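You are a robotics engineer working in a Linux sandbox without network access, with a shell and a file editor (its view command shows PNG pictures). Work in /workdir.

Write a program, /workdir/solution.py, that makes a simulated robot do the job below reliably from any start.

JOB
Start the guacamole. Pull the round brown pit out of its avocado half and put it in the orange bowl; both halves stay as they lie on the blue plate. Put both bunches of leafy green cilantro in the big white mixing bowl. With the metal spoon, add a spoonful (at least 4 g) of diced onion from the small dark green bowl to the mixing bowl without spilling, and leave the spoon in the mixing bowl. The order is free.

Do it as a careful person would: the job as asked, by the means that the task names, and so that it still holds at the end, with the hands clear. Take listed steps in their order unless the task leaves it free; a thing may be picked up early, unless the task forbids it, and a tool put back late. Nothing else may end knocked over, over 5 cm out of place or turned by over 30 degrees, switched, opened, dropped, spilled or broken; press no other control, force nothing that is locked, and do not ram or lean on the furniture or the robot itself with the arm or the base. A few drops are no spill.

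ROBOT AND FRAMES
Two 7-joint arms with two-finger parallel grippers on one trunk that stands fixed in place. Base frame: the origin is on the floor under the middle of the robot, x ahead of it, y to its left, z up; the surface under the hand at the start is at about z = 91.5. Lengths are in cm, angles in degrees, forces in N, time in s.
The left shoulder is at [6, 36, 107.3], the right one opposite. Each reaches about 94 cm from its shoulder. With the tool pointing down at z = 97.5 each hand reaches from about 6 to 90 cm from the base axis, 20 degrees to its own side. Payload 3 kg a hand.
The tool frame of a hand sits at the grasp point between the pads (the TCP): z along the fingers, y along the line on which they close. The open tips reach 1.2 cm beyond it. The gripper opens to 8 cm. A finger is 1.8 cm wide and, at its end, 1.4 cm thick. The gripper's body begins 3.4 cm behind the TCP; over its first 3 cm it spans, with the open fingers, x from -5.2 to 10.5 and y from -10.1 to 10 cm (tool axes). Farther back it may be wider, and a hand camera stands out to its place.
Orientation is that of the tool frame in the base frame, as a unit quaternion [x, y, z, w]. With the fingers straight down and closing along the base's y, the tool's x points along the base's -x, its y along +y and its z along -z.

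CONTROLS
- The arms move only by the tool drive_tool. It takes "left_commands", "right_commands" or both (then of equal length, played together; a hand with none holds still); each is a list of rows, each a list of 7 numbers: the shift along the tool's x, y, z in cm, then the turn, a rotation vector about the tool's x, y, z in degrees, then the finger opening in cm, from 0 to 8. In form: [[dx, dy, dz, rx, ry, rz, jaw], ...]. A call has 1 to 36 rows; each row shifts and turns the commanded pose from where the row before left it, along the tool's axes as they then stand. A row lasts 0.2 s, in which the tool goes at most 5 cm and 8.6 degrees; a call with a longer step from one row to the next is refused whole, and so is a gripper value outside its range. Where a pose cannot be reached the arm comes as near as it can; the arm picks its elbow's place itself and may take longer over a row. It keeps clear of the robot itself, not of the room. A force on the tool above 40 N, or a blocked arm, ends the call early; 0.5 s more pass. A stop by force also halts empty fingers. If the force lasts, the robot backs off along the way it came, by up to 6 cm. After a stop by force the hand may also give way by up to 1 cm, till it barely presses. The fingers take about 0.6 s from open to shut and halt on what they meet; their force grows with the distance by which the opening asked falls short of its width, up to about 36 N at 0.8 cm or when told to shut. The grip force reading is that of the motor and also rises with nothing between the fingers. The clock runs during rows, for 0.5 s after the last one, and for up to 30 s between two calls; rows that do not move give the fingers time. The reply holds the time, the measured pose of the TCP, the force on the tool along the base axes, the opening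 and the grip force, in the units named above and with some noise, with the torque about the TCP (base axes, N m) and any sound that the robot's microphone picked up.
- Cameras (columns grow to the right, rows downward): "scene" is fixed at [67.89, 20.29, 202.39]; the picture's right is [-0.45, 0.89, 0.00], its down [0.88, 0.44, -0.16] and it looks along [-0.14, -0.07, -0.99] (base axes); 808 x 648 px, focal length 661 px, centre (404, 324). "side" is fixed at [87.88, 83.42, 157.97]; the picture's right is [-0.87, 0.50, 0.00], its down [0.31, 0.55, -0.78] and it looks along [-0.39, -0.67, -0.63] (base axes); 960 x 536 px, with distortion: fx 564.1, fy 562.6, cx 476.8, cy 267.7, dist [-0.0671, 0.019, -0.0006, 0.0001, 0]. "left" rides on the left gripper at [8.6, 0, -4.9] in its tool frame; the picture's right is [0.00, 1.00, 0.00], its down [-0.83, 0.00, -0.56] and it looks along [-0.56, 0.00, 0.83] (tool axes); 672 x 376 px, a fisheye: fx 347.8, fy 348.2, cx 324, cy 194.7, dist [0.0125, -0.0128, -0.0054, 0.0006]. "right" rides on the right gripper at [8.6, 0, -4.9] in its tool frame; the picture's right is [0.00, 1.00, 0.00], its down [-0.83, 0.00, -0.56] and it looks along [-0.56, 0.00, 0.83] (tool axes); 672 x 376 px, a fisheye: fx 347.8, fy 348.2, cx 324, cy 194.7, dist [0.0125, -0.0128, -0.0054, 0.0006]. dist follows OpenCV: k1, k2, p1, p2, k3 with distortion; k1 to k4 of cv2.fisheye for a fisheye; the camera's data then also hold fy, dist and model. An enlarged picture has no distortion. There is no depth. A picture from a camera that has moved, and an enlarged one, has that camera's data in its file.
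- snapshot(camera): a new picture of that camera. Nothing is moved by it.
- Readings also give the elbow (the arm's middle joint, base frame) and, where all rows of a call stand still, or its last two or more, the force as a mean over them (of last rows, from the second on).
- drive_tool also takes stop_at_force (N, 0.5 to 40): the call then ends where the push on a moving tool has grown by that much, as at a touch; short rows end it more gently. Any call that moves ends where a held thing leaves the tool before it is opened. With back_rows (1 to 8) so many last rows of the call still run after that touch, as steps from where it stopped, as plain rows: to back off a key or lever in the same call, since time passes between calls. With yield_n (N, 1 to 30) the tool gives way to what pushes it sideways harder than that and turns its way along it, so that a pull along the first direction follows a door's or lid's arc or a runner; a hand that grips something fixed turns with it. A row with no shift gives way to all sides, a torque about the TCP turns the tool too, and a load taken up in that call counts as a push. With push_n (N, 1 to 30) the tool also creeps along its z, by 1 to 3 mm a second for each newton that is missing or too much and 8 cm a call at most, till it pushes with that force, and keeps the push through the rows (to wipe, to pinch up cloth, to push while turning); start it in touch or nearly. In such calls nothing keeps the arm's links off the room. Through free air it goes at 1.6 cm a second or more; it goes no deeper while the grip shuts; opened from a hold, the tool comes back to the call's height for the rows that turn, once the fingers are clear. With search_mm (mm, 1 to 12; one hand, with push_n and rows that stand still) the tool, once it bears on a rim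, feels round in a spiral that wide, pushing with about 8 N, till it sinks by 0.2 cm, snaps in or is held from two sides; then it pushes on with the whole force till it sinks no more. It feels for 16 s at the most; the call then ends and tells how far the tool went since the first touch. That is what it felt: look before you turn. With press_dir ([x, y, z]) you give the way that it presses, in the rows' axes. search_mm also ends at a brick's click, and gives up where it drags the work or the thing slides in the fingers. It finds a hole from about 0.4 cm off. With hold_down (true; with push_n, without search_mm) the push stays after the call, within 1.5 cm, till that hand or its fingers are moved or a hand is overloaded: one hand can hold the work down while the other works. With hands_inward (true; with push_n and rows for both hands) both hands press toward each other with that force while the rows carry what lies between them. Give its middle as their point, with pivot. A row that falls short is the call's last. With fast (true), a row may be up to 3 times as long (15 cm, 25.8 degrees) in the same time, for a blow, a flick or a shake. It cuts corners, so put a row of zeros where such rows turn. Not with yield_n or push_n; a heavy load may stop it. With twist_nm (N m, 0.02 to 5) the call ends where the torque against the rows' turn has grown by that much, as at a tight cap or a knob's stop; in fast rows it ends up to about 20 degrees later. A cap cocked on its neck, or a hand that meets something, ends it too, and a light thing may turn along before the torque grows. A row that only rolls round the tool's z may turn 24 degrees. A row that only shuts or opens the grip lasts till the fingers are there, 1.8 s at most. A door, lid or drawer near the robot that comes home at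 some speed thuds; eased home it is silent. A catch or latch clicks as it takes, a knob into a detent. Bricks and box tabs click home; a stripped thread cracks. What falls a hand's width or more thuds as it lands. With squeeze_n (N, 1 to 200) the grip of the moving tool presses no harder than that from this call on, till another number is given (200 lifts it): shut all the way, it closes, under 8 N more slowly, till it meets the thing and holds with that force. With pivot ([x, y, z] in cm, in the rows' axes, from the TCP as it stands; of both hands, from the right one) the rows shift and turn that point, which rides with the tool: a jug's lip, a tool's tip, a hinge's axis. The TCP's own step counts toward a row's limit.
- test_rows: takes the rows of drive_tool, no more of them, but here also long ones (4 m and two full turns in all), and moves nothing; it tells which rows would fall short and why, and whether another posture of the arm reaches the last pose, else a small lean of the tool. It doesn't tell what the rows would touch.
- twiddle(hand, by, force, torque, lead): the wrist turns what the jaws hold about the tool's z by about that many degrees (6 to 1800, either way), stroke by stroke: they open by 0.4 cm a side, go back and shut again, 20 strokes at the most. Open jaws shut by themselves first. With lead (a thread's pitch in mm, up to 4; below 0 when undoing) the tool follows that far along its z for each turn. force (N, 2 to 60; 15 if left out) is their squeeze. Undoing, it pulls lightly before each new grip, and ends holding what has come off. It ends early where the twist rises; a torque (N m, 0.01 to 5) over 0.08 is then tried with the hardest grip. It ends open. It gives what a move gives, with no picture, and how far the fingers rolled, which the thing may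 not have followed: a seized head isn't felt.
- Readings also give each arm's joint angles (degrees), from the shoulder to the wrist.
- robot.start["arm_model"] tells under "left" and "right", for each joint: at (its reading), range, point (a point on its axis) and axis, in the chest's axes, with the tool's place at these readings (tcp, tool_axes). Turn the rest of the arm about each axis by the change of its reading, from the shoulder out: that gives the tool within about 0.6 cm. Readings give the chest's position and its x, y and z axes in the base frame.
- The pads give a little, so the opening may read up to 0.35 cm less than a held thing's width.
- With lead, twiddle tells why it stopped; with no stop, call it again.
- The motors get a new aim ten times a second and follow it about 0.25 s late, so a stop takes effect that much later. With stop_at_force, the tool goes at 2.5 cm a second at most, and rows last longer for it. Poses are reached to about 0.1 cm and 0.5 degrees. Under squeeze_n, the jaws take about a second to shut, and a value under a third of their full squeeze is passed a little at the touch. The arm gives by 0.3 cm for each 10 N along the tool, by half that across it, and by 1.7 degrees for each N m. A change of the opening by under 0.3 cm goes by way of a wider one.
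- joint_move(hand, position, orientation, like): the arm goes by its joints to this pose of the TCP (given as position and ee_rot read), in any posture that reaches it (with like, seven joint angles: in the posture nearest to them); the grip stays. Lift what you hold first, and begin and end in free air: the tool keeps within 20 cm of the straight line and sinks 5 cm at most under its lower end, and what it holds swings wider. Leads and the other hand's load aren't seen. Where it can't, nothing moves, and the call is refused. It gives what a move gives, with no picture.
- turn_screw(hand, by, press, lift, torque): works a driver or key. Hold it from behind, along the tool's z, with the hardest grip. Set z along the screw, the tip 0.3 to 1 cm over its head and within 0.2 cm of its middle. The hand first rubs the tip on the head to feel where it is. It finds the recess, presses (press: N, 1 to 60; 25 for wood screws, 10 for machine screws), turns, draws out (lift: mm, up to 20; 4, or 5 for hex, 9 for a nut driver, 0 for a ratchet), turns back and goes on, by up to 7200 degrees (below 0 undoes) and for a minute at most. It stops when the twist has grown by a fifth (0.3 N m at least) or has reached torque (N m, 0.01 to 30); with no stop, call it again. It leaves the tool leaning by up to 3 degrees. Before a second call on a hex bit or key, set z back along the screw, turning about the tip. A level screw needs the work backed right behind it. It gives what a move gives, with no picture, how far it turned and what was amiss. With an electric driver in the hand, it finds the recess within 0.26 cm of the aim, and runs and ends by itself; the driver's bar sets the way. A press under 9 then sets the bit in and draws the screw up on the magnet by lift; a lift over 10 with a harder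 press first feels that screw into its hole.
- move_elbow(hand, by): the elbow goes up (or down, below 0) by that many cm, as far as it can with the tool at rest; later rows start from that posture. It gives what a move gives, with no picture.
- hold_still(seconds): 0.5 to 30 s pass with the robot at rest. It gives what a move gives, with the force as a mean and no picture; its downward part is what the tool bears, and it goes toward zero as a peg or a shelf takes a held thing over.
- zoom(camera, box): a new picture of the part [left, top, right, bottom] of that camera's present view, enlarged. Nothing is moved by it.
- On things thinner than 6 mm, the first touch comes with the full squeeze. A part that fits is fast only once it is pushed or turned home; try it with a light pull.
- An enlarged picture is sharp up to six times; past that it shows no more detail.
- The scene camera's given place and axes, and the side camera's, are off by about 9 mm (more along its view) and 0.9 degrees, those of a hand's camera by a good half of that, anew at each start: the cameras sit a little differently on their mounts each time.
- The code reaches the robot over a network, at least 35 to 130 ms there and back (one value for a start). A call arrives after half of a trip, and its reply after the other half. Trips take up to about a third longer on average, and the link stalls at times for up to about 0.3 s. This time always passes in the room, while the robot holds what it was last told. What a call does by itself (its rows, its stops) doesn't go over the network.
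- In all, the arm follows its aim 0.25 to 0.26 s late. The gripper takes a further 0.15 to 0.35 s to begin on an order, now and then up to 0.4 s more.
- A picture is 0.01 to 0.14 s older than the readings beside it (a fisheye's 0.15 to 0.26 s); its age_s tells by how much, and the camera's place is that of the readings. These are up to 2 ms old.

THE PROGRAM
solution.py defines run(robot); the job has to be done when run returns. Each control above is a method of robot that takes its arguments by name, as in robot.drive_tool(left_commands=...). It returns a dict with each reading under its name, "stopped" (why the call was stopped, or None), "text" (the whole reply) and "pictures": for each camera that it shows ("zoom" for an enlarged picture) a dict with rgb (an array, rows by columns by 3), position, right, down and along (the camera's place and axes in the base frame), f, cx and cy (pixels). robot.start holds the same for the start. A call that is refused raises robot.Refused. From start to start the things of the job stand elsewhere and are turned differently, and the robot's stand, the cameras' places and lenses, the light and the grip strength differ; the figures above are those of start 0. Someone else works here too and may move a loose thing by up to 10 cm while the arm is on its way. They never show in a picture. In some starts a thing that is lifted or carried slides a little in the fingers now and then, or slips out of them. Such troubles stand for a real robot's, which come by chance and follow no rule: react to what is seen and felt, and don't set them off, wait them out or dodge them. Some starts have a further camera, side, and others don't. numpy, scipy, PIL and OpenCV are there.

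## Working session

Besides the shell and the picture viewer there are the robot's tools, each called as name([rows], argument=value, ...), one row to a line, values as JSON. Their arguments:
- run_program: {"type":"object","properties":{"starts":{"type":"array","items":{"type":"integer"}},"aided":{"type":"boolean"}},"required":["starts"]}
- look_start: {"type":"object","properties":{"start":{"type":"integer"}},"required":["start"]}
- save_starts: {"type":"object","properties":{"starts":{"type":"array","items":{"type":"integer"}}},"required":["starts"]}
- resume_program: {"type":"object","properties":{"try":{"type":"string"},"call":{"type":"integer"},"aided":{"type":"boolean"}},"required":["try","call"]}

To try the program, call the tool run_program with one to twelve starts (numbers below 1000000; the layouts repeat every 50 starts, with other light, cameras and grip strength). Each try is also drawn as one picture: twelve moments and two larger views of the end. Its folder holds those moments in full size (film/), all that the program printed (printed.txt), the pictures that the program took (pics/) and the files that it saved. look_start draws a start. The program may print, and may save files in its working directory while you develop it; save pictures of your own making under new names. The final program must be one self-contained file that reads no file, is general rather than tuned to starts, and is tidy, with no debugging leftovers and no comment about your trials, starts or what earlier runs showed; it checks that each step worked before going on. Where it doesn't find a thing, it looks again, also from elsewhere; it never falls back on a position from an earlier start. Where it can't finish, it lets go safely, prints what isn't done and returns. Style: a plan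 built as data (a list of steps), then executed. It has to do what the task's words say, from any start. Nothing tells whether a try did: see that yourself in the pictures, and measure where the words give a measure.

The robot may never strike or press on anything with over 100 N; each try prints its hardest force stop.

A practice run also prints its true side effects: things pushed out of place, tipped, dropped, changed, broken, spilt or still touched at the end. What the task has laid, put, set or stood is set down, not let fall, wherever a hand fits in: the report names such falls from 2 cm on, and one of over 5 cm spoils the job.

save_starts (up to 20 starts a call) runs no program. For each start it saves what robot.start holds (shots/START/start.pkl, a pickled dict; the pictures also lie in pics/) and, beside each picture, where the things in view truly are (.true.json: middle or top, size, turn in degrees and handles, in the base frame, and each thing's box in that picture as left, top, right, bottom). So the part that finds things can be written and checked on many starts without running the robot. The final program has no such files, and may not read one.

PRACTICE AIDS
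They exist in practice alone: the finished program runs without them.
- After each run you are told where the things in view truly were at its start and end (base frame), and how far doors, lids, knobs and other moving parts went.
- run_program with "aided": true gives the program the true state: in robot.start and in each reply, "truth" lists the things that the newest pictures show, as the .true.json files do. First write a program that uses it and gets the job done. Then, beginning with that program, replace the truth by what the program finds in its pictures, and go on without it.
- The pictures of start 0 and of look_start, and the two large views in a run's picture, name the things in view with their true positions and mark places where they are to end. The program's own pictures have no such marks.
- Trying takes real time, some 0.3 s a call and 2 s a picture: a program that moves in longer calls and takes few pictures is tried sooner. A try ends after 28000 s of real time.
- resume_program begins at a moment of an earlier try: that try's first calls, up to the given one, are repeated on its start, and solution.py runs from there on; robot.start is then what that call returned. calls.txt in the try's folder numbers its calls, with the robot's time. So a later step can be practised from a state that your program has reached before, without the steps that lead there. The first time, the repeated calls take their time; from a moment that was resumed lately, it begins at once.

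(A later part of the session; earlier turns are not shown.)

```bash
cd /workdir && sed -n 1,520p solution.py
```

```text
"""Starts the guacamole: the pit, a spoonful of onion with the spoon, and two bunches of cilantro.

The fixed camera finds things roughly; a hand's camera, calibrated against the counter, finds
each one exactly just before it is touched. The plan is the list of steps in make_plan.
"""
from collections import namedtuple
from contextlib import suppress
from functools import partial
from itertools import product

import cv2
import numpy as np
from scipy import ndimage, optimize
from scipy.interpolate import PchipInterpolator
from scipy.spatial.transform import Rotation

# Lengths are in cm, angles in degrees, forces in N.
COUNTER = 91.5
COUNTER_COLOUR = np.array([1.08, 1.0, 0.76])
AHEAD = np.array([60.0, 0.0, COUNTER])

# The hand and the arm.
CAMERA_AT = np.array([8.6, 0.0, -4.9])
CAMERA_TILT = 34.0
WRIST = 20.7
ARM_REACH = 70.3
PARKED_JOINTS = [-20, -42, 0, 129, 0, 94, -20]

# The height of the pit's middle in its avocado half, and when it lies loose.
PIT_SEATED = COUNTER + 3.8
PIT_LOOSE = COUNTER + 2.0

# Points of the lying spoon as (along it from its middle, across it, over the counter).
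SPOON_GRIP = np.array([-3.0, 0.0, 1.6])
SPOON_NECK = np.array([0.8, 0.0, 2.2])
SPOON_TIP = np.array([9.4, 0.0, 1.3])
HANDLE_SEAT = np.array([0.0, 0.0, 0.65])  # from the handle up to the TCP
HANDLE_SLOPE = 9.0
SPOON_TILT = 35.0  # the hand's lean when the spoon is level
ENOUGH_ONION = 11.0  # square cm of dice on the bowl's floor; 4 g cover about 7.5

BOARD = 2.0  # the cutting board's thickness
BUNCH_GRIP = COUNTER + BOARD + 4.0
BUNCH_SQUEEZE = 9
LEAF_COVER = {1: 35.0, 2: 98.0}  # the least square cm that so many bunches cover in the bowl


class Failed(Exception):
    """A step did not work; the text says what was seen or felt."""


# ---------------------------------------------------------------- geometry

def up(z):
    return np.array([0.0, 0.0, z])


def at_height(point, z):
    return np.array([point[0], point[1], z])


def heading(angle):
    return np.array([np.cos(np.radians(angle)), np.sin(np.radians(angle)), 0.0])


def bearing(vector):
    return np.degrees(np.arctan2(vector[1], vector[0]))


def wrap(angle):
    return (angle + 180) % 360 - 180


def apart(a, b):
    return np.hypot(a[0] - b[0], a[1] - b[1])


def axes(yaw, dip=0.0, roll=0.0):
    """Axes whose x points along yaw and dips below the level."""
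    return Rotation.from_euler("ZYX", [yaw, dip, roll], degrees=True).as_matrix()


def tool_axes(yaw, tilt):
    """Fingers down, the camera's side toward yaw, the tips leaning that way by tilt."""
    return axes(yaw, -tilt, 180)


def point_on(place, offset):
    return place.centre + axes(place.yaw) @ offset


def box_gap(place, box, points):
    """The gap between points and a box (middle, half length, half width) along a place's yaw."""
    local = ((np.reshape(points, (-1, 3)) - place.centre) @ axes(place.yaw))[:, :2] - [box[0], 0]
    return np.linalg.norm(np.maximum(np.abs(local) - box[1:], 0), axis=1).min()


def ramp(rows):
    """Fractions of a move of so many full rows, with a soft start and end."""
    rows = max(1, int(np.ceil(rows)))
    speed = np.convolve(np.ones(rows), np.ones(min(rows, 4)))
    return np.cumsum(speed) / speed.sum()


def smooth_path(points, rows):
    """Rows along a curve through points given as (ahead, height, dip)."""
    points = np.array(points, float)
    lengths = np.linalg.norm(np.diff(points, axis=0) * [1, 1, 0.1], axis=1)
    knots = np.r_[0, np.cumsum(lengths)]
    return PchipInterpolator(knots, points)(ramp(rows) * knots[-1])


# ---------------------------------------------------------------- pictures

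class Picture:
    """A picture with its camera's lens and place."""

    def __init__(self, data):
        self.rgb = data["rgb"]
        self.position = np.array(data["position"], float)
        self.axes = np.array([data["right"], data["down"], data["along"]], float).T
        self.focal = np.array([data["f"], data.get("fy", data["f"])])
        self.centre = np.array([data["cx"], data["cy"]])
        self.fisheye = np.array(data["dist"], float) if data.get("model") == "fisheye" else None

    def project(self, points):
        x, y, z = np.moveaxis((np.asarray(points) - self.position) @ self.axes, -1, 0)
        if self.fisheye is None:
            scale = 1 / np.maximum(z, 1e-3)
        else:
            radius = np.hypot(x, y) + 1e-9
            angle = np.minimum(np.arctan2(radius, z), 1.3)
            scale = angle * np.polyval([*self.fisheye[::-1], 1], angle ** 2) / radius
        return np.stack([x * scale, y * scale], -1) * self.focal + self.centre

    def sees(self, points):
        pixels = self.project(points)
        return np.all((pixels > 1) & (pixels < np.array(self.rgb.shape[1::-1]) - 2), axis=-1)


class Flat:
    """A picture redrawn to scale on a square of a plane; columns run along the plane's x."""

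    def __init__(self, picture, centre, reach, scale, plane=np.eye(3)):
        self.centre, self.scale, self.plane = np.array(centre, float), scale, plane
        self.half = int(reach * scale)
        rows, columns = np.indices((2 * self.half + 1,) * 2)
        self.points = self.point(columns, rows)
        self.radius = np.hypot(rows - self.half, columns - self.half) / scale
        pixels = picture.project(self.points).astype(np.float32)
        self.valid = picture.sees(self.points)
        self.rgb = cv2.remap(picture.rgb, pixels, None, cv2.INTER_CUBIC,
                             borderMode=cv2.BORDER_REPLICATE)

    def point(self, column, row):
        offset = (np.stack([column, row], -1) - self.half) / self.scale
        return self.centre + offset @ self.plane[:, :2].T

    def blur(self, image, cm):
        return cv2.GaussianBlur(image.astype(np.float32), (0, 0), cm * self.scale)

    def hsv(self, cm=0.08):
        """Hue in degrees, saturation and value up to 1."""
        return cv2.split(cv2.cvtColor(self.blur(self.rgb, cm) / 255, cv2.COLOR_RGB2HSV))


def peak(image):
    """Column, row and value of the highest point, between pixels."""
    row, column = np.unravel_index(np.argmax(image), image.shape)

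    def between(line, at):
        if not 0 < at < len(line) - 1:
            return at
        before, top, after = line[at - 1:at + 2]
        return at + 0.5 * (before - after) / min(before - 2 * top + after, -1e-9)

    return between(image[row], column), between(image[:, column], row), image[row, column]


def peaks(image, least, spacing):
    """The peaks over least, highest first."""
    image = image.astype(np.float32)
    while image.max() > least:
        column, row, value = peak(image)
        yield column, row, value
        cv2.circle(image, (round(column), round(row)), int(spacing), float(least), -1)


def edge_field(rgb, blur):
    """Edges as complex numbers: twice the angle of their normal, and a clearness up to 1."""
    image = cv2.GaussianBlur(np.log(rgb.astype(np.float32) + 30), (0, 0), blur)
    down, right = np.gradient(image * blur, axis=(0, 1))
    field = np.sum((right + 1j * down) ** 2, axis=2)
    size = np.sqrt(np.abs(field))
    return field / (size * (size + 0.03) + 1e-12)


def correlate(image, kernel):
    parts = (np.real, np.imag) if np.iscomplexobj(image) else (np.real,)
    return sum(cv2.filter2D(part(image).astype(np.float32), -1, part(kernel).astype(np.float32),
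                            borderType=cv2.BORDER_CONSTANT) for part in parts)


def offsets(reach, scale):
    """A square grid of offsets as complex numbers."""
    steps = np.arange(-int(reach * scale), int(reach * scale) + 1) / scale
    return steps[None, :] + 1j * steps[:, None]


def best_fit(score, guesses, steps):
    """The highest score that is reached uphill from the best few guesses, and where."""
    def climb(start):
        corners = start + np.r_[np.zeros((1, len(steps))), np.diag(steps)]
        options = {"initial_simplex": corners, "xatol": 0.01, "fatol": 0.001}
        return optimize.minimize(lambda x: -score(x), start, method="Nelder-Mead", options=options)

    top = min(map(climb, sorted(np.array(list(guesses)), key=score)[-8:]), key=lambda top: top.fun)
    return top.x, -top.fun


# ---------------------------------------------------------------- camera mounts

def shared_specks(first, second):
    """Pairs of points at which two flat views show the same speck."""
    def fine(flat):
        grey = np.log(flat.rgb.mean(axis=2) + 10)
        return flat.blur(grey, 0.06) - flat.blur(grey, 0.4)

    a, b = fine(first), fine(second)
    patch, search = int(1.2 * first.scale), int(3.6 * first.scale)
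    both = ndimage.minimum_filter(first.valid & second.valid, 2 * patch, mode="constant")
    both = np.pad(both[search:-search, search:-search], search)
    specks = cv2.goodFeaturesToTrack(a, 500, 0.001, patch, mask=both.astype(np.uint8))
    pairs = []
    for x, y in [] if specks is None else specks[:, 0].astype(int):
        match = cv2.matchTemplate(b[y - search:y + search + 1, x - search:x + search + 1],
                                  a[y - patch:y + patch + 1, x - patch:x + patch + 1],
                                  cv2.TM_CCOEFF_NORMED)
        column, row, likeness = peak(match)
        cv2.circle(match, (round(column), round(row)), patch // 3, 0, -1)
        if likeness > max(0.65, match.max() + 0.2):
            pairs.append((first.point(x, y), second.point(x + column + patch - search,
                                                          y + row + patch - search)))
    return np.reshape(pairs, (-1, 2, 3))


def camera_mount(views, spot):
    """The shift and turn of a hand's camera, in tool axes, that make its views agree.

    Each view is a picture of the counter round the spot and the tool's axes at that moment.
    Returns None if the views have too little in common.
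    """
    flats = [Flat(picture, at_height(spot, COUNTER), 24, 12) for picture, _ in views]
    links = [(views[a], views[b], shared_specks(flats[a], flats[b]))
             for a in range(len(views)) for b in range(a)]

    def on_counter(view, points, mount):
        picture, frame = view
        origin = picture.position + frame @ mount[:3]
        rays = (points - picture.position) @ Rotation.from_rotvec(frame @ mount[3:]).as_matrix().T
        return (origin + rays * (COUNTER - origin[2]) / rays[:, 2:])[:, :2]

    def gaps(mount):
        return np.concatenate([on_counter(a, pairs[:, 0], mount) - on_counter(b, pairs[:, 1], mount)
                               for a, b, pairs in links])

    mount, likely = np.zeros(6), np.repeat([0.3, 0.006], 3)
    for slack in np.geomspace(1, 0.06, 12):
        weight = 1 / (1 + np.sum(gaps(mount) ** 2, axis=1, keepdims=True) / slack ** 2)
        mount = optimize.least_squares(
            lambda m: np.r_[np.ravel(gaps(m) * weight), slack * m / likely], mount, x_scale=likely
        ).x
    agreeing = np.sum(np.linalg.norm(gaps(mount), axis=1) < 0.2)
    return mount if agreeing >= 30 and np.all(np.abs(mount) < 10 * likely) else None


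def colour_balance(views, spot):
    """The gains that give the counter round the spot its usual colour in those views."""
    flats = [Flat(picture, at_height(spot, COUNTER), 24, 2) for picture, _ in views]
    rgb = np.concatenate([flat.rgb[flat.valid] for flat in flats])
    by_brightness = rgb[np.argsort(rgb[:, 1])]
    colour = np.median(by_brightness[len(rgb) // 2:9 * len(rgb) // 10], axis=0) + 1
    return COUNTER_COLOUR * colour[1] / colour


# ---------------------------------------------------------------- finding things
# Each finder takes a picture, a point to search round and a reach, and gives a Found or None.

Found = namedtuple("Found", "centre yaw", defaults=[0.0])
Colours = namedtuple("Colours", "hue saturation value redness")


def ring_colours(picture, centre, inner, outer):
    """The colours between two radii round a centre."""
    points = centre + np.array([radius * heading(angle) for angle in range(0, 360, 5)
                                for radius in np.linspace(inner, outer, 5)])
    x, y = np.round(picture.project(points[picture.sees(points)])).astype(int).T
    rgb = np.float32(picture.rgb[y, x] if len(x) else [[0, 0, 0]]) + 1
    return Colours(*cv2.cvtColor(rgb[None] / 256, cv2.COLOR_RGB2HSV)[0].T,
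                   np.log(rgb[:, 0] / rgb[:, 1]))


def usual(colours):
    return Colours(*np.median(colours, axis=1))


def blue(hue, saturation, value, *_):
    return (hue > 150) & (hue < 235) & (saturation > 0.22) & (value > 0.1)


def find_rim(picture, near, reach, radius, z, fits, behind_leaves=False):
    """The clearest round rim of that radius and height whose colours fit."""
    far = reach > 30
    flat = Flat(picture, at_height(near, z), reach + radius + 1, 6 if far else 10)
    grid = offsets(radius + 1, flat.scale)
    ring = np.exp(-((np.abs(grid) - radius) * flat.scale / 1.3) ** 2)
    ring /= ring.sum()
    hidden = ndimage.binary_closing(leafy(flat), iterations=5) & behind_leaves
    seen = ndimage.binary_erosion(flat.valid & ~hidden, iterations=3)
    score = correlate(edge_field(flat.rgb, 1.2) * seen, ring * np.exp(2j * np.angle(grid)))
    score *= (flat.radius < reach) / np.maximum(correlate(seen, ring), 0.6 if far else 0.45)
    for column, row, _ in peaks(score, 0.55 if far else 0.38, 1.5 * flat.scale):
        centre = flat.point(column, row)
        if fits(partial(ring_colours, picture, centre)):
            return Found(at_height(centre, COUNTER))
    return None


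def find_mixing_bowl(picture, near, reach):
    def fits(colours):
        wall = colours(9.3, 10.4)
        return np.mean((wall.saturation < 0.42) & (wall.value > 0.3) & (wall.redness > -0.15)) > 0.3

    return find_rim(picture, near, reach, 10.8, COUNTER + 9.1, fits, behind_leaves=True)


def find_onion_bowl(picture, near, reach):
    def fits(colours):
        wall, onion = usual(colours(4.3, 4.8)), usual(colours(1.5, 3.2))
        return (wall.value < 0.5 and wall.redness < 0.15 and onion.saturation < 0.45
                and onion.redness > wall.redness + 0.06)

    return find_rim(picture, near, reach, 5.05, COUNTER + 4.8, fits)


def find_orange_bowl(picture, near, reach):
    def fits(colours):
        lip = max(usual(colours(r, r + 0.15)).redness for r in np.arange(6.3, 7.2, 0.15))
        inside = usual(colours(3, 5.5))
        return (inside.value > 0.35 and inside.saturation < 0.6
                and -0.05 < inside.redness < lip - 0.1)

    return find_rim(picture, near, reach, 6.75, COUNTER + 5.3, fits)


def find_plate(picture, near, reach):
    flat = Flat(picture, at_height(near, COUNTER + 1), reach + 11, 3)
    disc = np.abs(offsets(11, flat.scale)) < 11
    share = correlate(blue(*flat.hsv(0.3)) & flat.valid, disc / disc.sum())
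    column, row, score = peak(share * (flat.radius < reach))
    return Found(flat.point(column, row)) if score > 0.3 else None


def brown_disc(flat, reach):
    """The place most like the pit, and how like it is."""
    hue, saturation, value = flat.hsv()
    brown = (np.abs(wrap(hue - 15)) < 20) & (saturation > 0.45) & (value > 0.1) & flat.valid
    size = np.abs(offsets(2.8, flat.scale))
    inside, around = [
        correlate(brown, zone) / np.maximum(correlate(flat.valid, zone), 0.7 * zone.sum())
        for zone in (size < 1.75, (size > 1.75) & (size < 2.6))]
    column, row, score = peak((inside - around) * (flat.radius < reach))
    return flat.point(column, row), score


def pit_in_line(picture, point):
    """A point on the line of sight to the pit, if the pit shows about at that point."""
    sight = point - picture.position
    facing = axes(bearing(sight), np.degrees(np.arctan2(-sight[2], np.hypot(*sight[:2]))) - 90)
    centre, score = brown_disc(Flat(picture, point, 4.5, 20, facing), 1.3)
    return centre if score > 0.55 else None


def find_pit(picture, near, reach):
    """The pit in its avocado half, or lying loose."""
    flat = Flat(picture, at_height(near, PIT_SEATED), reach + 3, 10)
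    centre = pit_in_line(picture, brown_disc(flat, reach)[0])
    if centre is None:
        return None
    close, wide = [np.mean(blue(*ring_colours(picture, centre, *radii)))
                   for radii in ((2.1, 2.6), (4, 6))]
    z = PIT_SEATED if wide > 0.2 and close < 0.3 else PIT_LOOSE
    sight = centre - picture.position
    return Found(centre + sight * (z - centre[2]) / sight[2])


def flesh_round(picture, pit):
    """Where avocado flesh shows round the pit."""
    flat = Flat(picture, pit, 5, 10)
    hue, saturation, value = flat.hsv()
    return (hue > 42) & (hue < 110) & (saturation > 0.45) & (value > 0.25) & flat.valid


def spoon_outline():
    """Points round the spoon as it lies: along it from its middle, across it, over the counter."""
    along, across, height = np.array([
        (-9.4, 0.0, 0.2), (-9.2, 0.4, 0.2), (-8.6, 0.58, 0.2), (-5.5, 0.57, 0.5), (-2.5, 0.45, 1.0),
        (1.5, 0.3, 1.6), (2.7, 0.27, 1.7), (3.3, 0.45, 1.5), (4.0, 1.3, 1.4), (5.0, 1.8, 1.3),
        (6.1, 1.93, 1.2), (7.0, 1.8, 1.2), (8.0, 1.4, 1.2), (8.8, 0.85, 1.2), (9.25, 0.4, 1.2),
        (9.35, 0.0, 1.2)]).T
    knots = np.r_[0, np.cumsum(np.hypot(np.diff(along), np.diff(across)))]
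    side = PchipInterpolator(knots, np.c_[along, across, height])(np.arange(0.1, knots[-1], 0.2))
    return np.r_[side, side[::-1] * [1, -1, 1]]


SPOON = spoon_outline()
SPOON_PARTS = SPOON[:, 0] > 3.3, SPOON[:, 0] <= 3.3


def spoon_match(picture, field, origin, frame):
    """How well the edges of a picture follow both the spoon's head and its handle in that pose."""
    points = origin + SPOON @ frame.T
    pixels = picture.project(points)
    way = (np.roll(pixels, 1, axis=0) - np.roll(pixels, -1, axis=0)) @ [1, 1j]
    edges = ndimage.map_coordinates(field, pixels.T[::-1], order=1)
    match, seen = -np.real(edges * np.exp(-2j * np.angle(way))), picture.sees(points)
    head, handle = [match[part & seen].sum() / max(np.sum(part & seen), 0.45 * part.sum())
                    for part in SPOON_PARTS]
    return (head + handle + 2 * min(head, handle)) / 4


def find_spoon(picture, near, reach):
    """The spoon lying on the counter; its yaw points to its head."""
    flat = Flat(picture, at_height(near, COUNTER + 1.2), reach + 10, 7)
    field = edge_field(flat.rgb, 1.0) * ndimage.binary_erosion(flat.valid, iterations=3)
    guesses, half = [], 10 * flat.scale
    for yaw in range(0, 360, 4):
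        outline = SPOON[:, :2] @ [1, 1j] * np.exp(1j * np.radians(yaw)) * flat.scale
        normals = -np.exp(2j * np.angle(np.roll(outline, 1) - np.roll(outline, -1)))
        score = flat.radius < reach
        for part in SPOON_PARTS:
            kernel, at = np.zeros((2 * half + 1,) * 2, complex), np.round(outline[part])
            cells = half + at.imag.astype(int), half + at.real.astype(int)
            np.add.at(kernel, cells, normals[part])
            score = score * np.maximum(correlate(field, kernel), 0)
        column, row, top = peak(score)
        guesses.append((top, (*flat.point(column, row)[:2], yaw)))
    field = edge_field(picture.rgb, 1.0)
    pose, score = best_fit(
        lambda pose: spoon_match(picture, field, at_height(pose, COUNTER), axes(pose[2])),
        [pose for _, pose in sorted(guesses)[-8:]], [0.3, 0.3, 2])
    spoon = Found(at_height(pose, COUNTER), pose[2])
    head = usual(ring_colours(picture, point_on(spoon, [6.3, 0, 1]), 0.2, 1.4))
    clear = score > 0.5 and abs(head.redness - 0.1) < 0.2 if reach > 30 else score > 0.33
    return spoon if clear else None


def clutter_round(picture, spoon):
    """Points round the lying spoon at which the picture shows no bare counter."""
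    flat = Flat(picture, spoon.centre, 22, 4)
    red, green, blue_part = np.log(flat.blur(flat.rgb, 0.5) / COUNTER_COLOUR + 8).transpose(2, 0, 1)
    bare = ((np.abs(red - green) < 0.1) & (np.abs(blue_part - green + 0.1) < 0.3)
            & (green > np.median(green[flat.radius < 6]) - 0.9) & flat.valid & (flat.radius < 21))
    bare |= np.all(np.abs((flat.points - spoon.centre) @ axes(spoon.yaw)) < [11, 3, 1], axis=-1)
    return flat.points[::4, ::4][~bare[::4, ::4]]


Seat = namedtuple("Seat", "slide sag across roll", defaults=[0.0] * 4)


def spoon_seat(picture, position, frame):
    """How the spoon sits in the shut fingers; None if it isn't there."""
    field = edge_field(picture.rgb, 1.3)

    def match(seat):
        slide, sag, across, roll = seat
        level = frame @ tool_axes(0, SPOON_TILT).T @ axes(0, sag)
        rolled = level @ axes(0, -HANDLE_SLOPE, roll) @ axes(0, HANDLE_SLOPE)
        handle = position + level @ ([slide, across, 0] - HANDLE_SEAT)
        origin = handle - rolled @ (SPOON_GRIP - HANDLE_SEAT)
        doubt = 0.002 * abs(sag) + 0.001 * abs(roll) + max(abs(across) - 0.15, 0)
        return spoon_match(picture, field, origin, rolled) - doubt

    seats = product(np.arange(-2.5, 3.1, 0.25), range(-15, 46, 3), (-0.1, 0, 0.1),
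                    range(-15, 16, 5))
    seat, score = best_fit(match, seats, [0.1, 1, 0.05, 3])
    return Seat(*seat) if score > 0.4 else None


def spoon_leans_in(picture, bowl, yaw):
    """Whether the spoon leans in the mixing bowl, about along yaw."""
    field = edge_field(picture.rgb, 1.3)

    def match(pose):
        ahead, across, turn, dip = pose
        frame = axes(yaw + turn, dip)
        tip = bowl + axes(yaw) @ [ahead, across, 1.5]
        return spoon_match(picture, field, tip - frame @ SPOON_TIP, frame)

    poses = product(np.arange(1, 7.5, 0.5), np.arange(-2.5, 2.6, 0.3), range(-15, 16, 3), (27, 34))
    return best_fit(match, poses, [0.2, 0.2, 1, 2])[1] > 0.38


def onion_area(picture, bowl):
    """How many square cm of the mixing bowl's floor are covered by diced onion."""
    flat = Flat(picture, at_height(bowl, COUNTER + 1.3), 7, 25)
    red, green, blue_part = np.log(flat.blur(flat.rgb, 0.06) + 10).transpose(2, 0, 1)
    pink = (2 * red + blue_part) / 3 - green
    floor = flat.valid & (flat.radius < 6)
    dice = floor & (pink > np.median(pink[flat.radius < 6]) + 0.02)
    return ndimage.binary_opening(dice, iterations=4).sum() / flat.scale ** 2


def leafy(flat):
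    """Where the view shows dark green leaves; cut limes are brighter and smooth."""
    hue, saturation, value = flat.hsv(0.1)
    green = (hue > 58) & (hue < 150) & (saturation > 0.42) & (value > 0.07) & flat.valid
    bright = value > 1.4 * min(np.median(np.r_[value[green], 0.25]), 0.3)
    smooth = ndimage.binary_opening(bright, np.abs(offsets(1.5, flat.scale)) < 1.5)
    return green & ~ndimage.binary_dilation(smooth, iterations=int(0.4 * flat.scale))
```

```bash
cd /workdir && md5sum solution.py && sed -n 520,980p solution.py
```

```text
16a943172193b14a30caaedbbcbdc1ae  solution.py
    return green & ~ndimage.binary_dilation(smooth, iterations=int(0.4 * flat.scale))


def leaf_area(picture, bowl):
    """How many square cm within the mixing bowl's rim are covered by leaves."""
    flat = Flat(picture, at_height(bowl, COUNTER + 8.5), 12, 8)
    return np.sum(leafy(flat) & (flat.radius < 11)) / flat.scale ** 2


def bunch_shape(yaw, gap, margin=0.0):
    """The outline, at 3 pixels a cm, of a bunch or of two that lie side by side, gap apart."""
    local = offsets(12, 3) * np.exp(-1j * np.radians(yaw))
    half_width = np.interp(local.real, [-10.5, -9.5, -6, -2, 6.5, 9, 10.5],
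                           [-2, 1.2, 1.8, 3.1, 3.1, 1.8, -2])
    return np.clip((half_width + margin - np.abs(np.abs(local.imag) - gap / 2)) * 2 + 0.5, 0, 1)


def stem_streaks(yaw, gap):
    """The edges that the stems of such bunches show."""
    local = offsets(12, 3) * np.exp(-1j * np.radians(yaw))
    stems = (np.abs(local.real + 8) < 2) & (np.abs(np.abs(local.imag) - gap / 2) < 1.8)
    return -np.exp(2j * np.radians(yaw)) * stems


def grip_beside(bunch, neighbour):
    """A grip on the bunch, shifted so that one finger comes down in the crease to its neighbour."""
    along, across, _ = (bunch.centre - neighbour.centre) @ axes(bunch.yaw)
    shift = np.sign(across) * np.clip(5.1 - abs(across) / 2, 0, 2.3) * (abs(along) < 9)
    return Found(point_on(bunch, [0, shift, 0]), bunch.yaw)


def find_cilantro(picture, near, reach, bowl):
    """Where to grip the bunch nearest to the mixing bowl; the yaw points from stems to leaves."""
    flat = Flat(picture, at_height(near, COUNTER + 6), reach + 11, 6)
    leaves = leafy(flat) & (np.linalg.norm(flat.points[..., :2] - bowl[:2], axis=-1) > 12)
    view = np.where(leaves, 1.0, -0.6 * flat.valid)[::2, ::2]
    hue, saturation, _ = flat.hsv(0.15)
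    green = (hue > 50) & (hue < 150) & (saturation > 0.4) & flat.valid
    streaks = ndimage.uniform_filter(edge_field(flat.rgb, 0.8) * green, 2)[::2, ::2]

    def fit(gap):
        tops = []
        for yaw in range(0, 360, 3):
            outline = 1.5 * bunch_shape(yaw, gap) - 0.5 * bunch_shape(yaw, gap, 1)
            score = correlate(view, outline) + 4 * correlate(streaks, stem_streaks(yaw, gap))
            score /= bunch_shape(yaw, 0).sum()
            tops.append((*peak(np.where(flat.radius[::2, ::2] < reach, score, 0)), yaw))
        column, row, score, yaw = max(tops, key=lambda top: top[2])
        return Found(flat.point(2 * column, 2 * row), yaw), score, (round(row), round(column))

    pair, together, _ = max(fit(5.7), fit(6.8), key=lambda found: found[1])
    first, first_score, pixel = fit(0)
    middle = np.zeros_like(view)
    middle[pixel] = 1
    taken = correlate(middle, bunch_shape(first.yaw + 180, 0)) > 0.5
    view[taken], streaks[taken] = -0.1, 0
    second, second_score, _ = fit(0)
    if together > max(1.15, 0.9 * (first_score + second_score)):
        grips = [Found(point_on(pair, [0, side, 0]), pair.yaw) for side in (-5.1, 5.1)]
    elif min(first_score, second_score) > 0.5:
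        grips = [grip_beside(first, second), grip_beside(second, first)]
    elif first_score > 0.5:
        grips = [first]
    else:
        return None
    centre, yaw = min(grips, key=lambda grip: apart(grip.centre, bowl))
    return Found(centre - 1.8 * heading(yaw), yaw)


def lies_on_counter(picture, point):
    """Whether the pale counter shows round the point, rather than the wooden board."""
    around = ring_colours(picture, at_height(point, COUNTER + 1), 6, 9)
    pale = (around.saturation < 0.42) & (around.value > 0.3)
    wood = (around.saturation > 0.45) & (around.redness > 0.2)
    return pale.mean() > 0.3 and wood.mean() < 0.15


def rides_along(before, after):
    """Whether the leaves before a hand's camera have stayed in their place in the picture."""
    height, width = before.rgb.shape[:2]
    old, new = [cv2.GaussianBlur(grey, (0, 0), 2) - cv2.GaussianBlur(grey, (0, 0), 12)
                for grey in (np.float32(before.rgb[..., 1]), np.float32(after.rgb[..., 1]))]
    top, bottom, left, right = height // 5, 4 * height // 5, 2 * width // 5, 3 * width // 5
    old, new = old[top:bottom, left:right], new[top - 8:bottom + 8, left - 8:right + 8]
    return cv2.matchTemplate(new, old, cv2.TM_CCOEFF_NORMED).max() > 0.6


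def still_there(before, after, point):
    """Whether two pictures show the same leaves at the point."""
    old, new = [flat.blur(flat.rgb[..., 1], 0.15) - flat.blur(flat.rgb[..., 1], 1.0)
                for flat in (Flat(before, point, 3, 8), Flat(after, point, 3.9, 8))]
    return cv2.matchTemplate(new, old, cv2.TM_CCOEFF_NORMED).max() > 0.4


# ---------------------------------------------------------------- hands

# What a hand carries: the least width at which the fingers still hold it, how high it travels,
# how many cm a row, and how far it sticks out ahead.
Load = namedtuple("Load", "name least lane pace length", defaults=[0.0])
EMPTY = Load(None, np.inf, COUNTER + 18, 4.0)
PIT = Load("pit", 1.6, COUNTER + 13, 2.5)
LEVEL_SPOON = Load("spoon", 0.12, COUNTER + 12.5, 2.5)
BARE_SPOON = Load("spoon", 0.12, COUNTER + 19, 2.5, 12.5)
FULL_SPOON = Load("spoon", 0.12, COUNTER + 14, 1.2, 12.5)
LOOSE_SPOON = Load("spoon", 0.12, COUNTER + 23, 2.0)
BUNCH = Load("cilantro", 2.5, COUNTER + 18, 2.5)


class Hand:
    """One arm with its gripper and camera. Poses are (position, yaw, tilt), see tool_axes."""

    def __init__(self, robot, side):
        self.robot, self.side = robot, side
        self.sign = 1 if side == "left" else -1
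        self.shoulder = (np.array(robot.start["chest position"], float)
                         + robot.start["arm_model"][side]["point"][0])
        self.reply = robot.start
        self.position, self.axes = self.measured()
        self.jaw = 8.0
        self.load, self.source = EMPTY, None
        self.mount, self.balance, self.picture = None, np.ones(3), None

    def reading(self, name):
        return self.reply[f"{self.side}_{name}"]

    def measured(self):
        return (np.array(self.reading("position"), float),
                Rotation.from_quat(self.reading("ee_rot")).as_matrix())

    @property
    def width(self):
        return self.reading("gripper_width")

    @property
    def tilt(self):
        return np.degrees(np.arcsin(self.axes[2, 0]))

    @property
    def yaw(self):
        """The present yaw, counted through whole turns of the wrist."""
        rough = self.outward(self.position) + self.sign * (self.reading("joint angles")[6] + 180)
        return rough + wrap(bearing(self.axes[:, 1]) + 90 - rough)

    @property
    def twist(self):
        """How far the upper arm is turned about its own length."""
        return abs(self.reading("joint angles")[2])

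    @property
    def lane(self):
        """The height at which the hand and its load pass over everything on the counter."""
        dip = max(SPOON_TILT - self.tilt, 0)
        return self.load.lane + self.load.length * np.sin(np.radians(dip))

    def outward(self, point):
        return bearing(point - self.shoulder)

    def wound(self, point, yaw, tilt):
        """The nearest yaw within the wrist's range at that point, counted through whole turns."""
        low, high = -22 + 0.45 * max(tilt, 0), 292 + 0.9 * max(tilt, 0)
        split = (low + high) / 2 - 180
        turn = (self.sign * (yaw - self.outward(point)) - split) % 360 + split
        return self.outward(point) + self.sign * np.clip(turn, low, high)

    def skew(self, point, yaw, tilt):
        """By how much that yaw lies beyond the wrist's range."""
        return abs(wrap(self.wound(point, yaw, tilt) - yaw))

    def can_turn_to(self, point, yaw):
        """Whether the wrist can take that yaw at the point, at any tilt."""
        return (self.sign * (yaw - self.outward(point)) + 3) % 360 < 290

    def reaches(self, position, yaw, tilt):
        way = position - self.shoulder
        along = way @ tool_axes(yaw, tilt)[:, 2]
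        return np.hypot(along - WRIST, np.sqrt(way @ way - along ** 2) - 8.8) < ARM_REACH

    def within_reach(self, position, yaw, tilt):
        """The position, drawn toward the shoulder as far as that pose needs."""
        nearer = [position - heading(self.outward(position)) * cm for cm in np.arange(0, 30, 0.5)]
        return next((p for p in nearer if self.reaches(p, yaw, tilt)), position)

    def least_tilt(self, position, yaw):
        return next((tilt for tilt in range(50) if self.reaches(position, yaw, tilt)), 50)

    def short_steps(self, path):
        """The path, with every step cut to what a row can do."""
        steps, (position, frame) = [], (self.position, self.axes)
        for goal, goal_frame in path:
            turn = Rotation.from_matrix(frame.T @ goal_frame).as_rotvec()
            parts = 1 + int(max(np.linalg.norm(goal - position) / 4.9,
                                np.degrees(np.linalg.norm(turn)) / 8.5))
            steps += [(position + (goal - position) * f,
                       frame @ Rotation.from_rotvec(turn * f).as_matrix())
                      for f in np.arange(1, parts + 1) / parts]
            position, frame = goal, goal_frame
        return steps

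    def rows(self, path):
        rows, position, frame = [], self.position, self.axes
        for goal, goal_frame in path:
            turn = Rotation.from_matrix(frame.T @ goal_frame).as_rotvec(degrees=True)
            rows.append([float(v) for v in (*(frame.T @ (goal - position)), *turn, self.jaw)])
            position, frame = goal, goal_frame
        return rows

    def follow(self, path, **options):
        """Drives through (position, axes) poses. Returns True if a touch asked for ended it."""
        path = self.short_steps(path)
        for first in range(0, len(path), 36):
            part = path[first:first + 36]
            self.reply = self.robot.drive_tool(**{f"{self.side}_commands": self.rows(part)},
                                               **options)
            self.position, self.axes = part[-1]
            stopped = self.reply["stopped"]
            short = any("out of reach" in key for key in self.reply)
            if stopped or short:
                self.position, self.axes = self.measured()
            if stopped and "as much as was asked" in stopped:
                return True
            if stopped:
                raise Failed(f"the {self.side} hand {stopped}")
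            if short and np.linalg.norm(self.position - part[-1][0]) > 1:
                raise Failed(f"the {self.side} hand can't reach {np.round(part[-1][0])}")
        return False

    def line(self, goal, yaw, tilt, pace):
        start, first_yaw, first_tilt = self.position, self.yaw, self.tilt
        turn = np.hypot(yaw - first_yaw, tilt - first_tilt)
        rows = max(np.linalg.norm(goal - start) / pace, turn / min(7.5, 3 * pace))
        return [(start + (goal - start) * f,
                 tool_axes(first_yaw + (yaw - first_yaw) * f, first_tilt + (tilt - first_tilt) * f))
                for f in ramp(rows)]

    def move(self, goal, yaw=None, tilt=None, pace=None, **options):
        """A straight move. Returns True if a touch asked for ended it."""
        tilt = self.tilt if tilt is None else tilt
        yaw = self.yaw if yaw is None else self.wound(goal, yaw, tilt)
        return self.follow(self.line(goal, yaw, tilt, pace or self.load.pace), **options)

    def rise(self, z):
        if z > self.position[2] + 0.5:
            self.move(self.within_reach(at_height(self.position, z), self.yaw, self.tilt))

    def raise_elbow(self):
        """Swings the elbow back up where the moves have let it drift aside."""
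        line = self.position - WRIST * self.axes[:, 2] - self.shoulder
        out, top = [way - line * (way @ line) / (line @ line)
                    for way in (self.reading("elbow") - self.shoulder, up(1))]
        highest = np.linalg.norm(out) * np.linalg.norm(top)
        if out[2] < 0.8 * highest - 1:
            with suppress(self.robot.Refused):
                self.reply = self.robot.move_elbow(hand=self.side,
                                                   by=float(0.97 * highest - out[2]))

    def travel(self, goal, yaw, tilt):
        """A move that passes over everything on the counter."""
        yaw, above = self.wound(goal, yaw, tilt), goal
        if apart(goal, self.position) > 3 or abs(yaw - self.yaw) > 15:
            self.rise(self.lane)
            self.raise_elbow()
            above = self.within_reach(at_height(goal, max(goal[2], self.load.lane)), yaw, tilt)
        path = self.line(above, yaw, tilt, self.load.pace)
        path += [(above + (goal - above) * f, path[-1][1])
                 for f in ramp(np.linalg.norm(goal - above) / self.load.pace)]
        self.follow(path + path[-1:])

    def settle(self):
        """Takes out what is left between the commanded and the measured pose."""
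        goal = self.position, self.axes
        self.position, self.axes = self.measured()
        self.follow([goal, goal])

    def lower(self, z, force, pace=0.4):
        """Goes straight down to z or until it touches. Returns True at a touch."""
        return self.move(at_height(self.position, z), pace=pace, stop_at_force=force)

    def wait(self):
        self.reply = self.robot.hold_still(seconds=1.5)

    def open(self, jaw=8.0):
        self.jaw, self.load = min(jaw, 8.0), EMPTY
        self.follow([(self.position, self.axes)])

    def grip(self, load, narrowest, widest, force=200):
        """Shuts the fingers and checks by their width that they hold the load."""
        was, self.jaw = self.jaw, 0.0
        for _ in range(4):
            before = self.width
            with suppress(Failed):
                self.follow([(self.position, self.axes)], squeeze_n=force)
                if abs(self.width - before) < 0.1:
                    break
        if not narrowest < self.width < widest:
            width = self.width
            self.open(was)
            raise Failed(f"the fingers shut to {width:.1f} cm on the {load.name}")
        self.load, self.source = load, (self.position, self.yaw, self.tilt, self.width)

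    def holds(self):
        return self.width > self.load.least

    def check_hold(self):
        if not self.holds():
            raise Failed(f"the {self.load.name} is no longer in the fingers")

    def put_back(self):
        """Sets what it holds down where it was taken."""
        position, yaw, tilt, width = self.source
        self.travel(position + up(6), yaw, tilt)
        self.lower(position[2], 3)
        self.open(width + 1.0)

    def park(self):
        """Takes the hand out of the way and gives the arm its plain posture back."""
        spot = self.shoulder + [29, 12 * self.sign, 19]
        if np.linalg.norm(spot - self.position) > 1:
            self.travel(spot, 180, 0)
        if self.twist > 8:
            with suppress(self.robot.Refused):
                self.reply = self.robot.joint_move(
                    hand=self.side, position=self.position.tolist(), like=PARKED_JOINTS,
                    orientation=Rotation.from_matrix(self.axes).as_quat().tolist())

    def view_pose(self, target, yaw, tilt, distance):
        """The pose from which the camera looks at the target from that distance."""
        sight = tool_axes(yaw, tilt - CAMERA_TILT)[:, 2]
        position = target - sight * distance - tool_axes(yaw, tilt) @ CAMERA_AT
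        return self.within_reach(position, yaw, tilt), yaw, tilt

    def aim(self, *view):
        self.travel(*self.view_pose(*view))

    def corrected(self, data):
        picture = Picture({**data, "rgb": np.uint8(np.minimum(data["rgb"] * self.balance, 255))})
        if self.mount is not None:
            frame = self.measured()[1]
            picture.position += frame @ self.mount[:3]
            picture.axes = Rotation.from_rotvec(frame @ self.mount[3:]).as_matrix() @ picture.axes
        return picture

    def look(self):
        self.picture = self.corrected(self.robot.snapshot(camera=self.side)["pictures"][self.side])
        return self.picture

    def look_closely(self, point, reach):
        """An enlarged picture of what lies within reach cm of the point."""
        wide = self.picture
        half = min(180, wide.focal[0] * reach / np.linalg.norm(point - wide.position))
        middle = np.clip(wide.project(point), half, np.array(wide.rgb.shape[1::-1]) - half)
        box = [int(v) for v in (*(middle - half), *(middle + half))]
        return self.corrected(self.robot.zoom(camera=self.side, box=box)["pictures"]["zoom"])


# ---------------------------------------------------------------- the job

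# Paths of the spoon's tip as (cm ahead of the bowl's middle, cm over the counter, dip).
OVER_BOWL = (2.0, 14.0, 0)
PAST_BOWL = (7.5, 14.0, 0)
DIVE = [OVER_BOWL, (-1.0, 10.0, 40), (-2.0, 5.5, 60)]
SCOOP = [DIVE[-1], (-1.4, 2.4, 58), (-0.1, 1.55, 47), (1.4, 1.7, 35), (2.4, 2.6, 23),
         (2.5, 4.0, 12), (2.3, 5.9, -3)]
SHAKE = [(-3, 8), (-3, 15), (-3, 8), (-3, 0), (-3, -8), (-3, -15), (-3, -8), (-3, 0),
         (4, 0), (11, 0), (4, 0), (-3, 0)]
CARRY = (2.4, 15.0, -3)
POUR = [CARRY, (2.4, 12.0, 0), (2.0, 8.0, 18), (1.2, 5.0, 31), (0.3, 3.2, 42), (-0.7, 3.0, 55),
        (-1.5, 3.5, 64)]
WITHDRAW = [POUR[-1], (0.0, 10.0, 40), OVER_BOWL]
LAY = [OVER_BOWL, (3.5, 7.0, 22), (4.6, 3.0, 30), (5.0, 1.3, 32)]

# Boxes (see box_gap) round what must stay clear of the bowls, and the radius kept free at each.
LYING_SPOON = (0.0, 8.4, 0.5)
LEANING_HAND = (-6.9, 2.6, 10.2)
UPRIGHT_HAND = (2.7, 7.9, 10.2)
BOWL_ROOM = {"onion bowl": 5.2, "orange bowl": 8.5, "mixing bowl": 14.0}


class Job:
    """What is known about the counter, and the actions and checks of the plan."""

    def __init__(self, robot):
        self.robot = robot
        self.hands = [Hand(robot, "left"), Hand(robot, "right")]
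        self.hand = self.hands[0]
        self.places, self.known = {}, set()
        self.course = None
        self.seat = Seat()
        self.onion = 0.0
        self.finders = {
            "mixing bowl": (find_mixing_bowl, None, 80),
            "onion bowl": (find_onion_bowl, "mixing bowl", 40),
            "orange bowl": (find_orange_bowl, "mixing bowl", 60),
            "plate": (find_plate, "mixing bowl", 40),
            "pit": (find_pit, "plate", 30),
            "spoon": (find_spoon, "onion bowl", 32),
            "cilantro": (lambda *view: find_cilantro(*view, self.at("mixing bowl")),
                         "mixing bowl", 62),
        }

    # ------------------------------------------------------------ looking

    def at(self, name):
        return self.places[name].centre

    def nearest(self, name):
        return min(self.hands, key=lambda hand: apart(hand.shoulder, self.at(name)))

    def scene(self):
        return Picture(self.robot.snapshot(camera="scene")["pictures"]["scene"])

    def wide_views(self):
        """Pictures of the whole counter: from the fixed camera, then from the hands."""
        for hand in self.hands:
            hand.park()
        yield self.scene()
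        for hand in self.hands:
            for turn, out in product((-30, 10, 50), (48, 30)):
                way = hand.sign * turn
                hand.travel(hand.shoulder + out * heading(way) + up(20), way + 180, 10)
                yield hand.look()
            hand.park()
            yield self.scene()

    def survey(self, *needed, wanted=()):
        """Finds roughly those of the things whose place isn't known, each beside another."""
        views = self.wide_views()
        while not self.known.issuperset(needed):
            picture = next(views, None)
            if picture is None:
                raise Failed(f"no camera shows the {' or the '.join(set(needed) - self.known)}")
            for name, (_, beside, reach) in self.finders.items():
                if name in {*needed, *wanted} - self.known and beside in (None, *self.places):
                    self.spot(name, picture, self.at(beside) if beside else AHEAD, reach)

    def spot(self, name, picture, near, reach):
        found = self.finders[name][0](picture, near, reach)
        if found:
            self.places[name] = found
            self.known.add(name)
        return found

    def sight(self, name):
        """Finds a thing again, from farther off if need be. True if the hand's camera showed it."""
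        hand = self.hand
        for lift in (0, 8, 8):
            hand.rise(hand.position[2] + lift)
            if self.spot(name, hand.look(), self.at(name), 13):
                return True
        if not self.spot(name, self.scene(), self.at(name), 25):
            self.known.discard(name)
            raise Failed(f"the {name} isn't where it was")
        return False

    def approach(self, name, pose_for, slack):
        """Goes to the pose that suits a thing until a look from there shows it as expected."""
        self.survey(name)
        for _ in range(5):
            expected = self.places[name]
            self.hand.travel(*pose_for(expected))
            if self.sight(name):
                seen = self.places[name]
```

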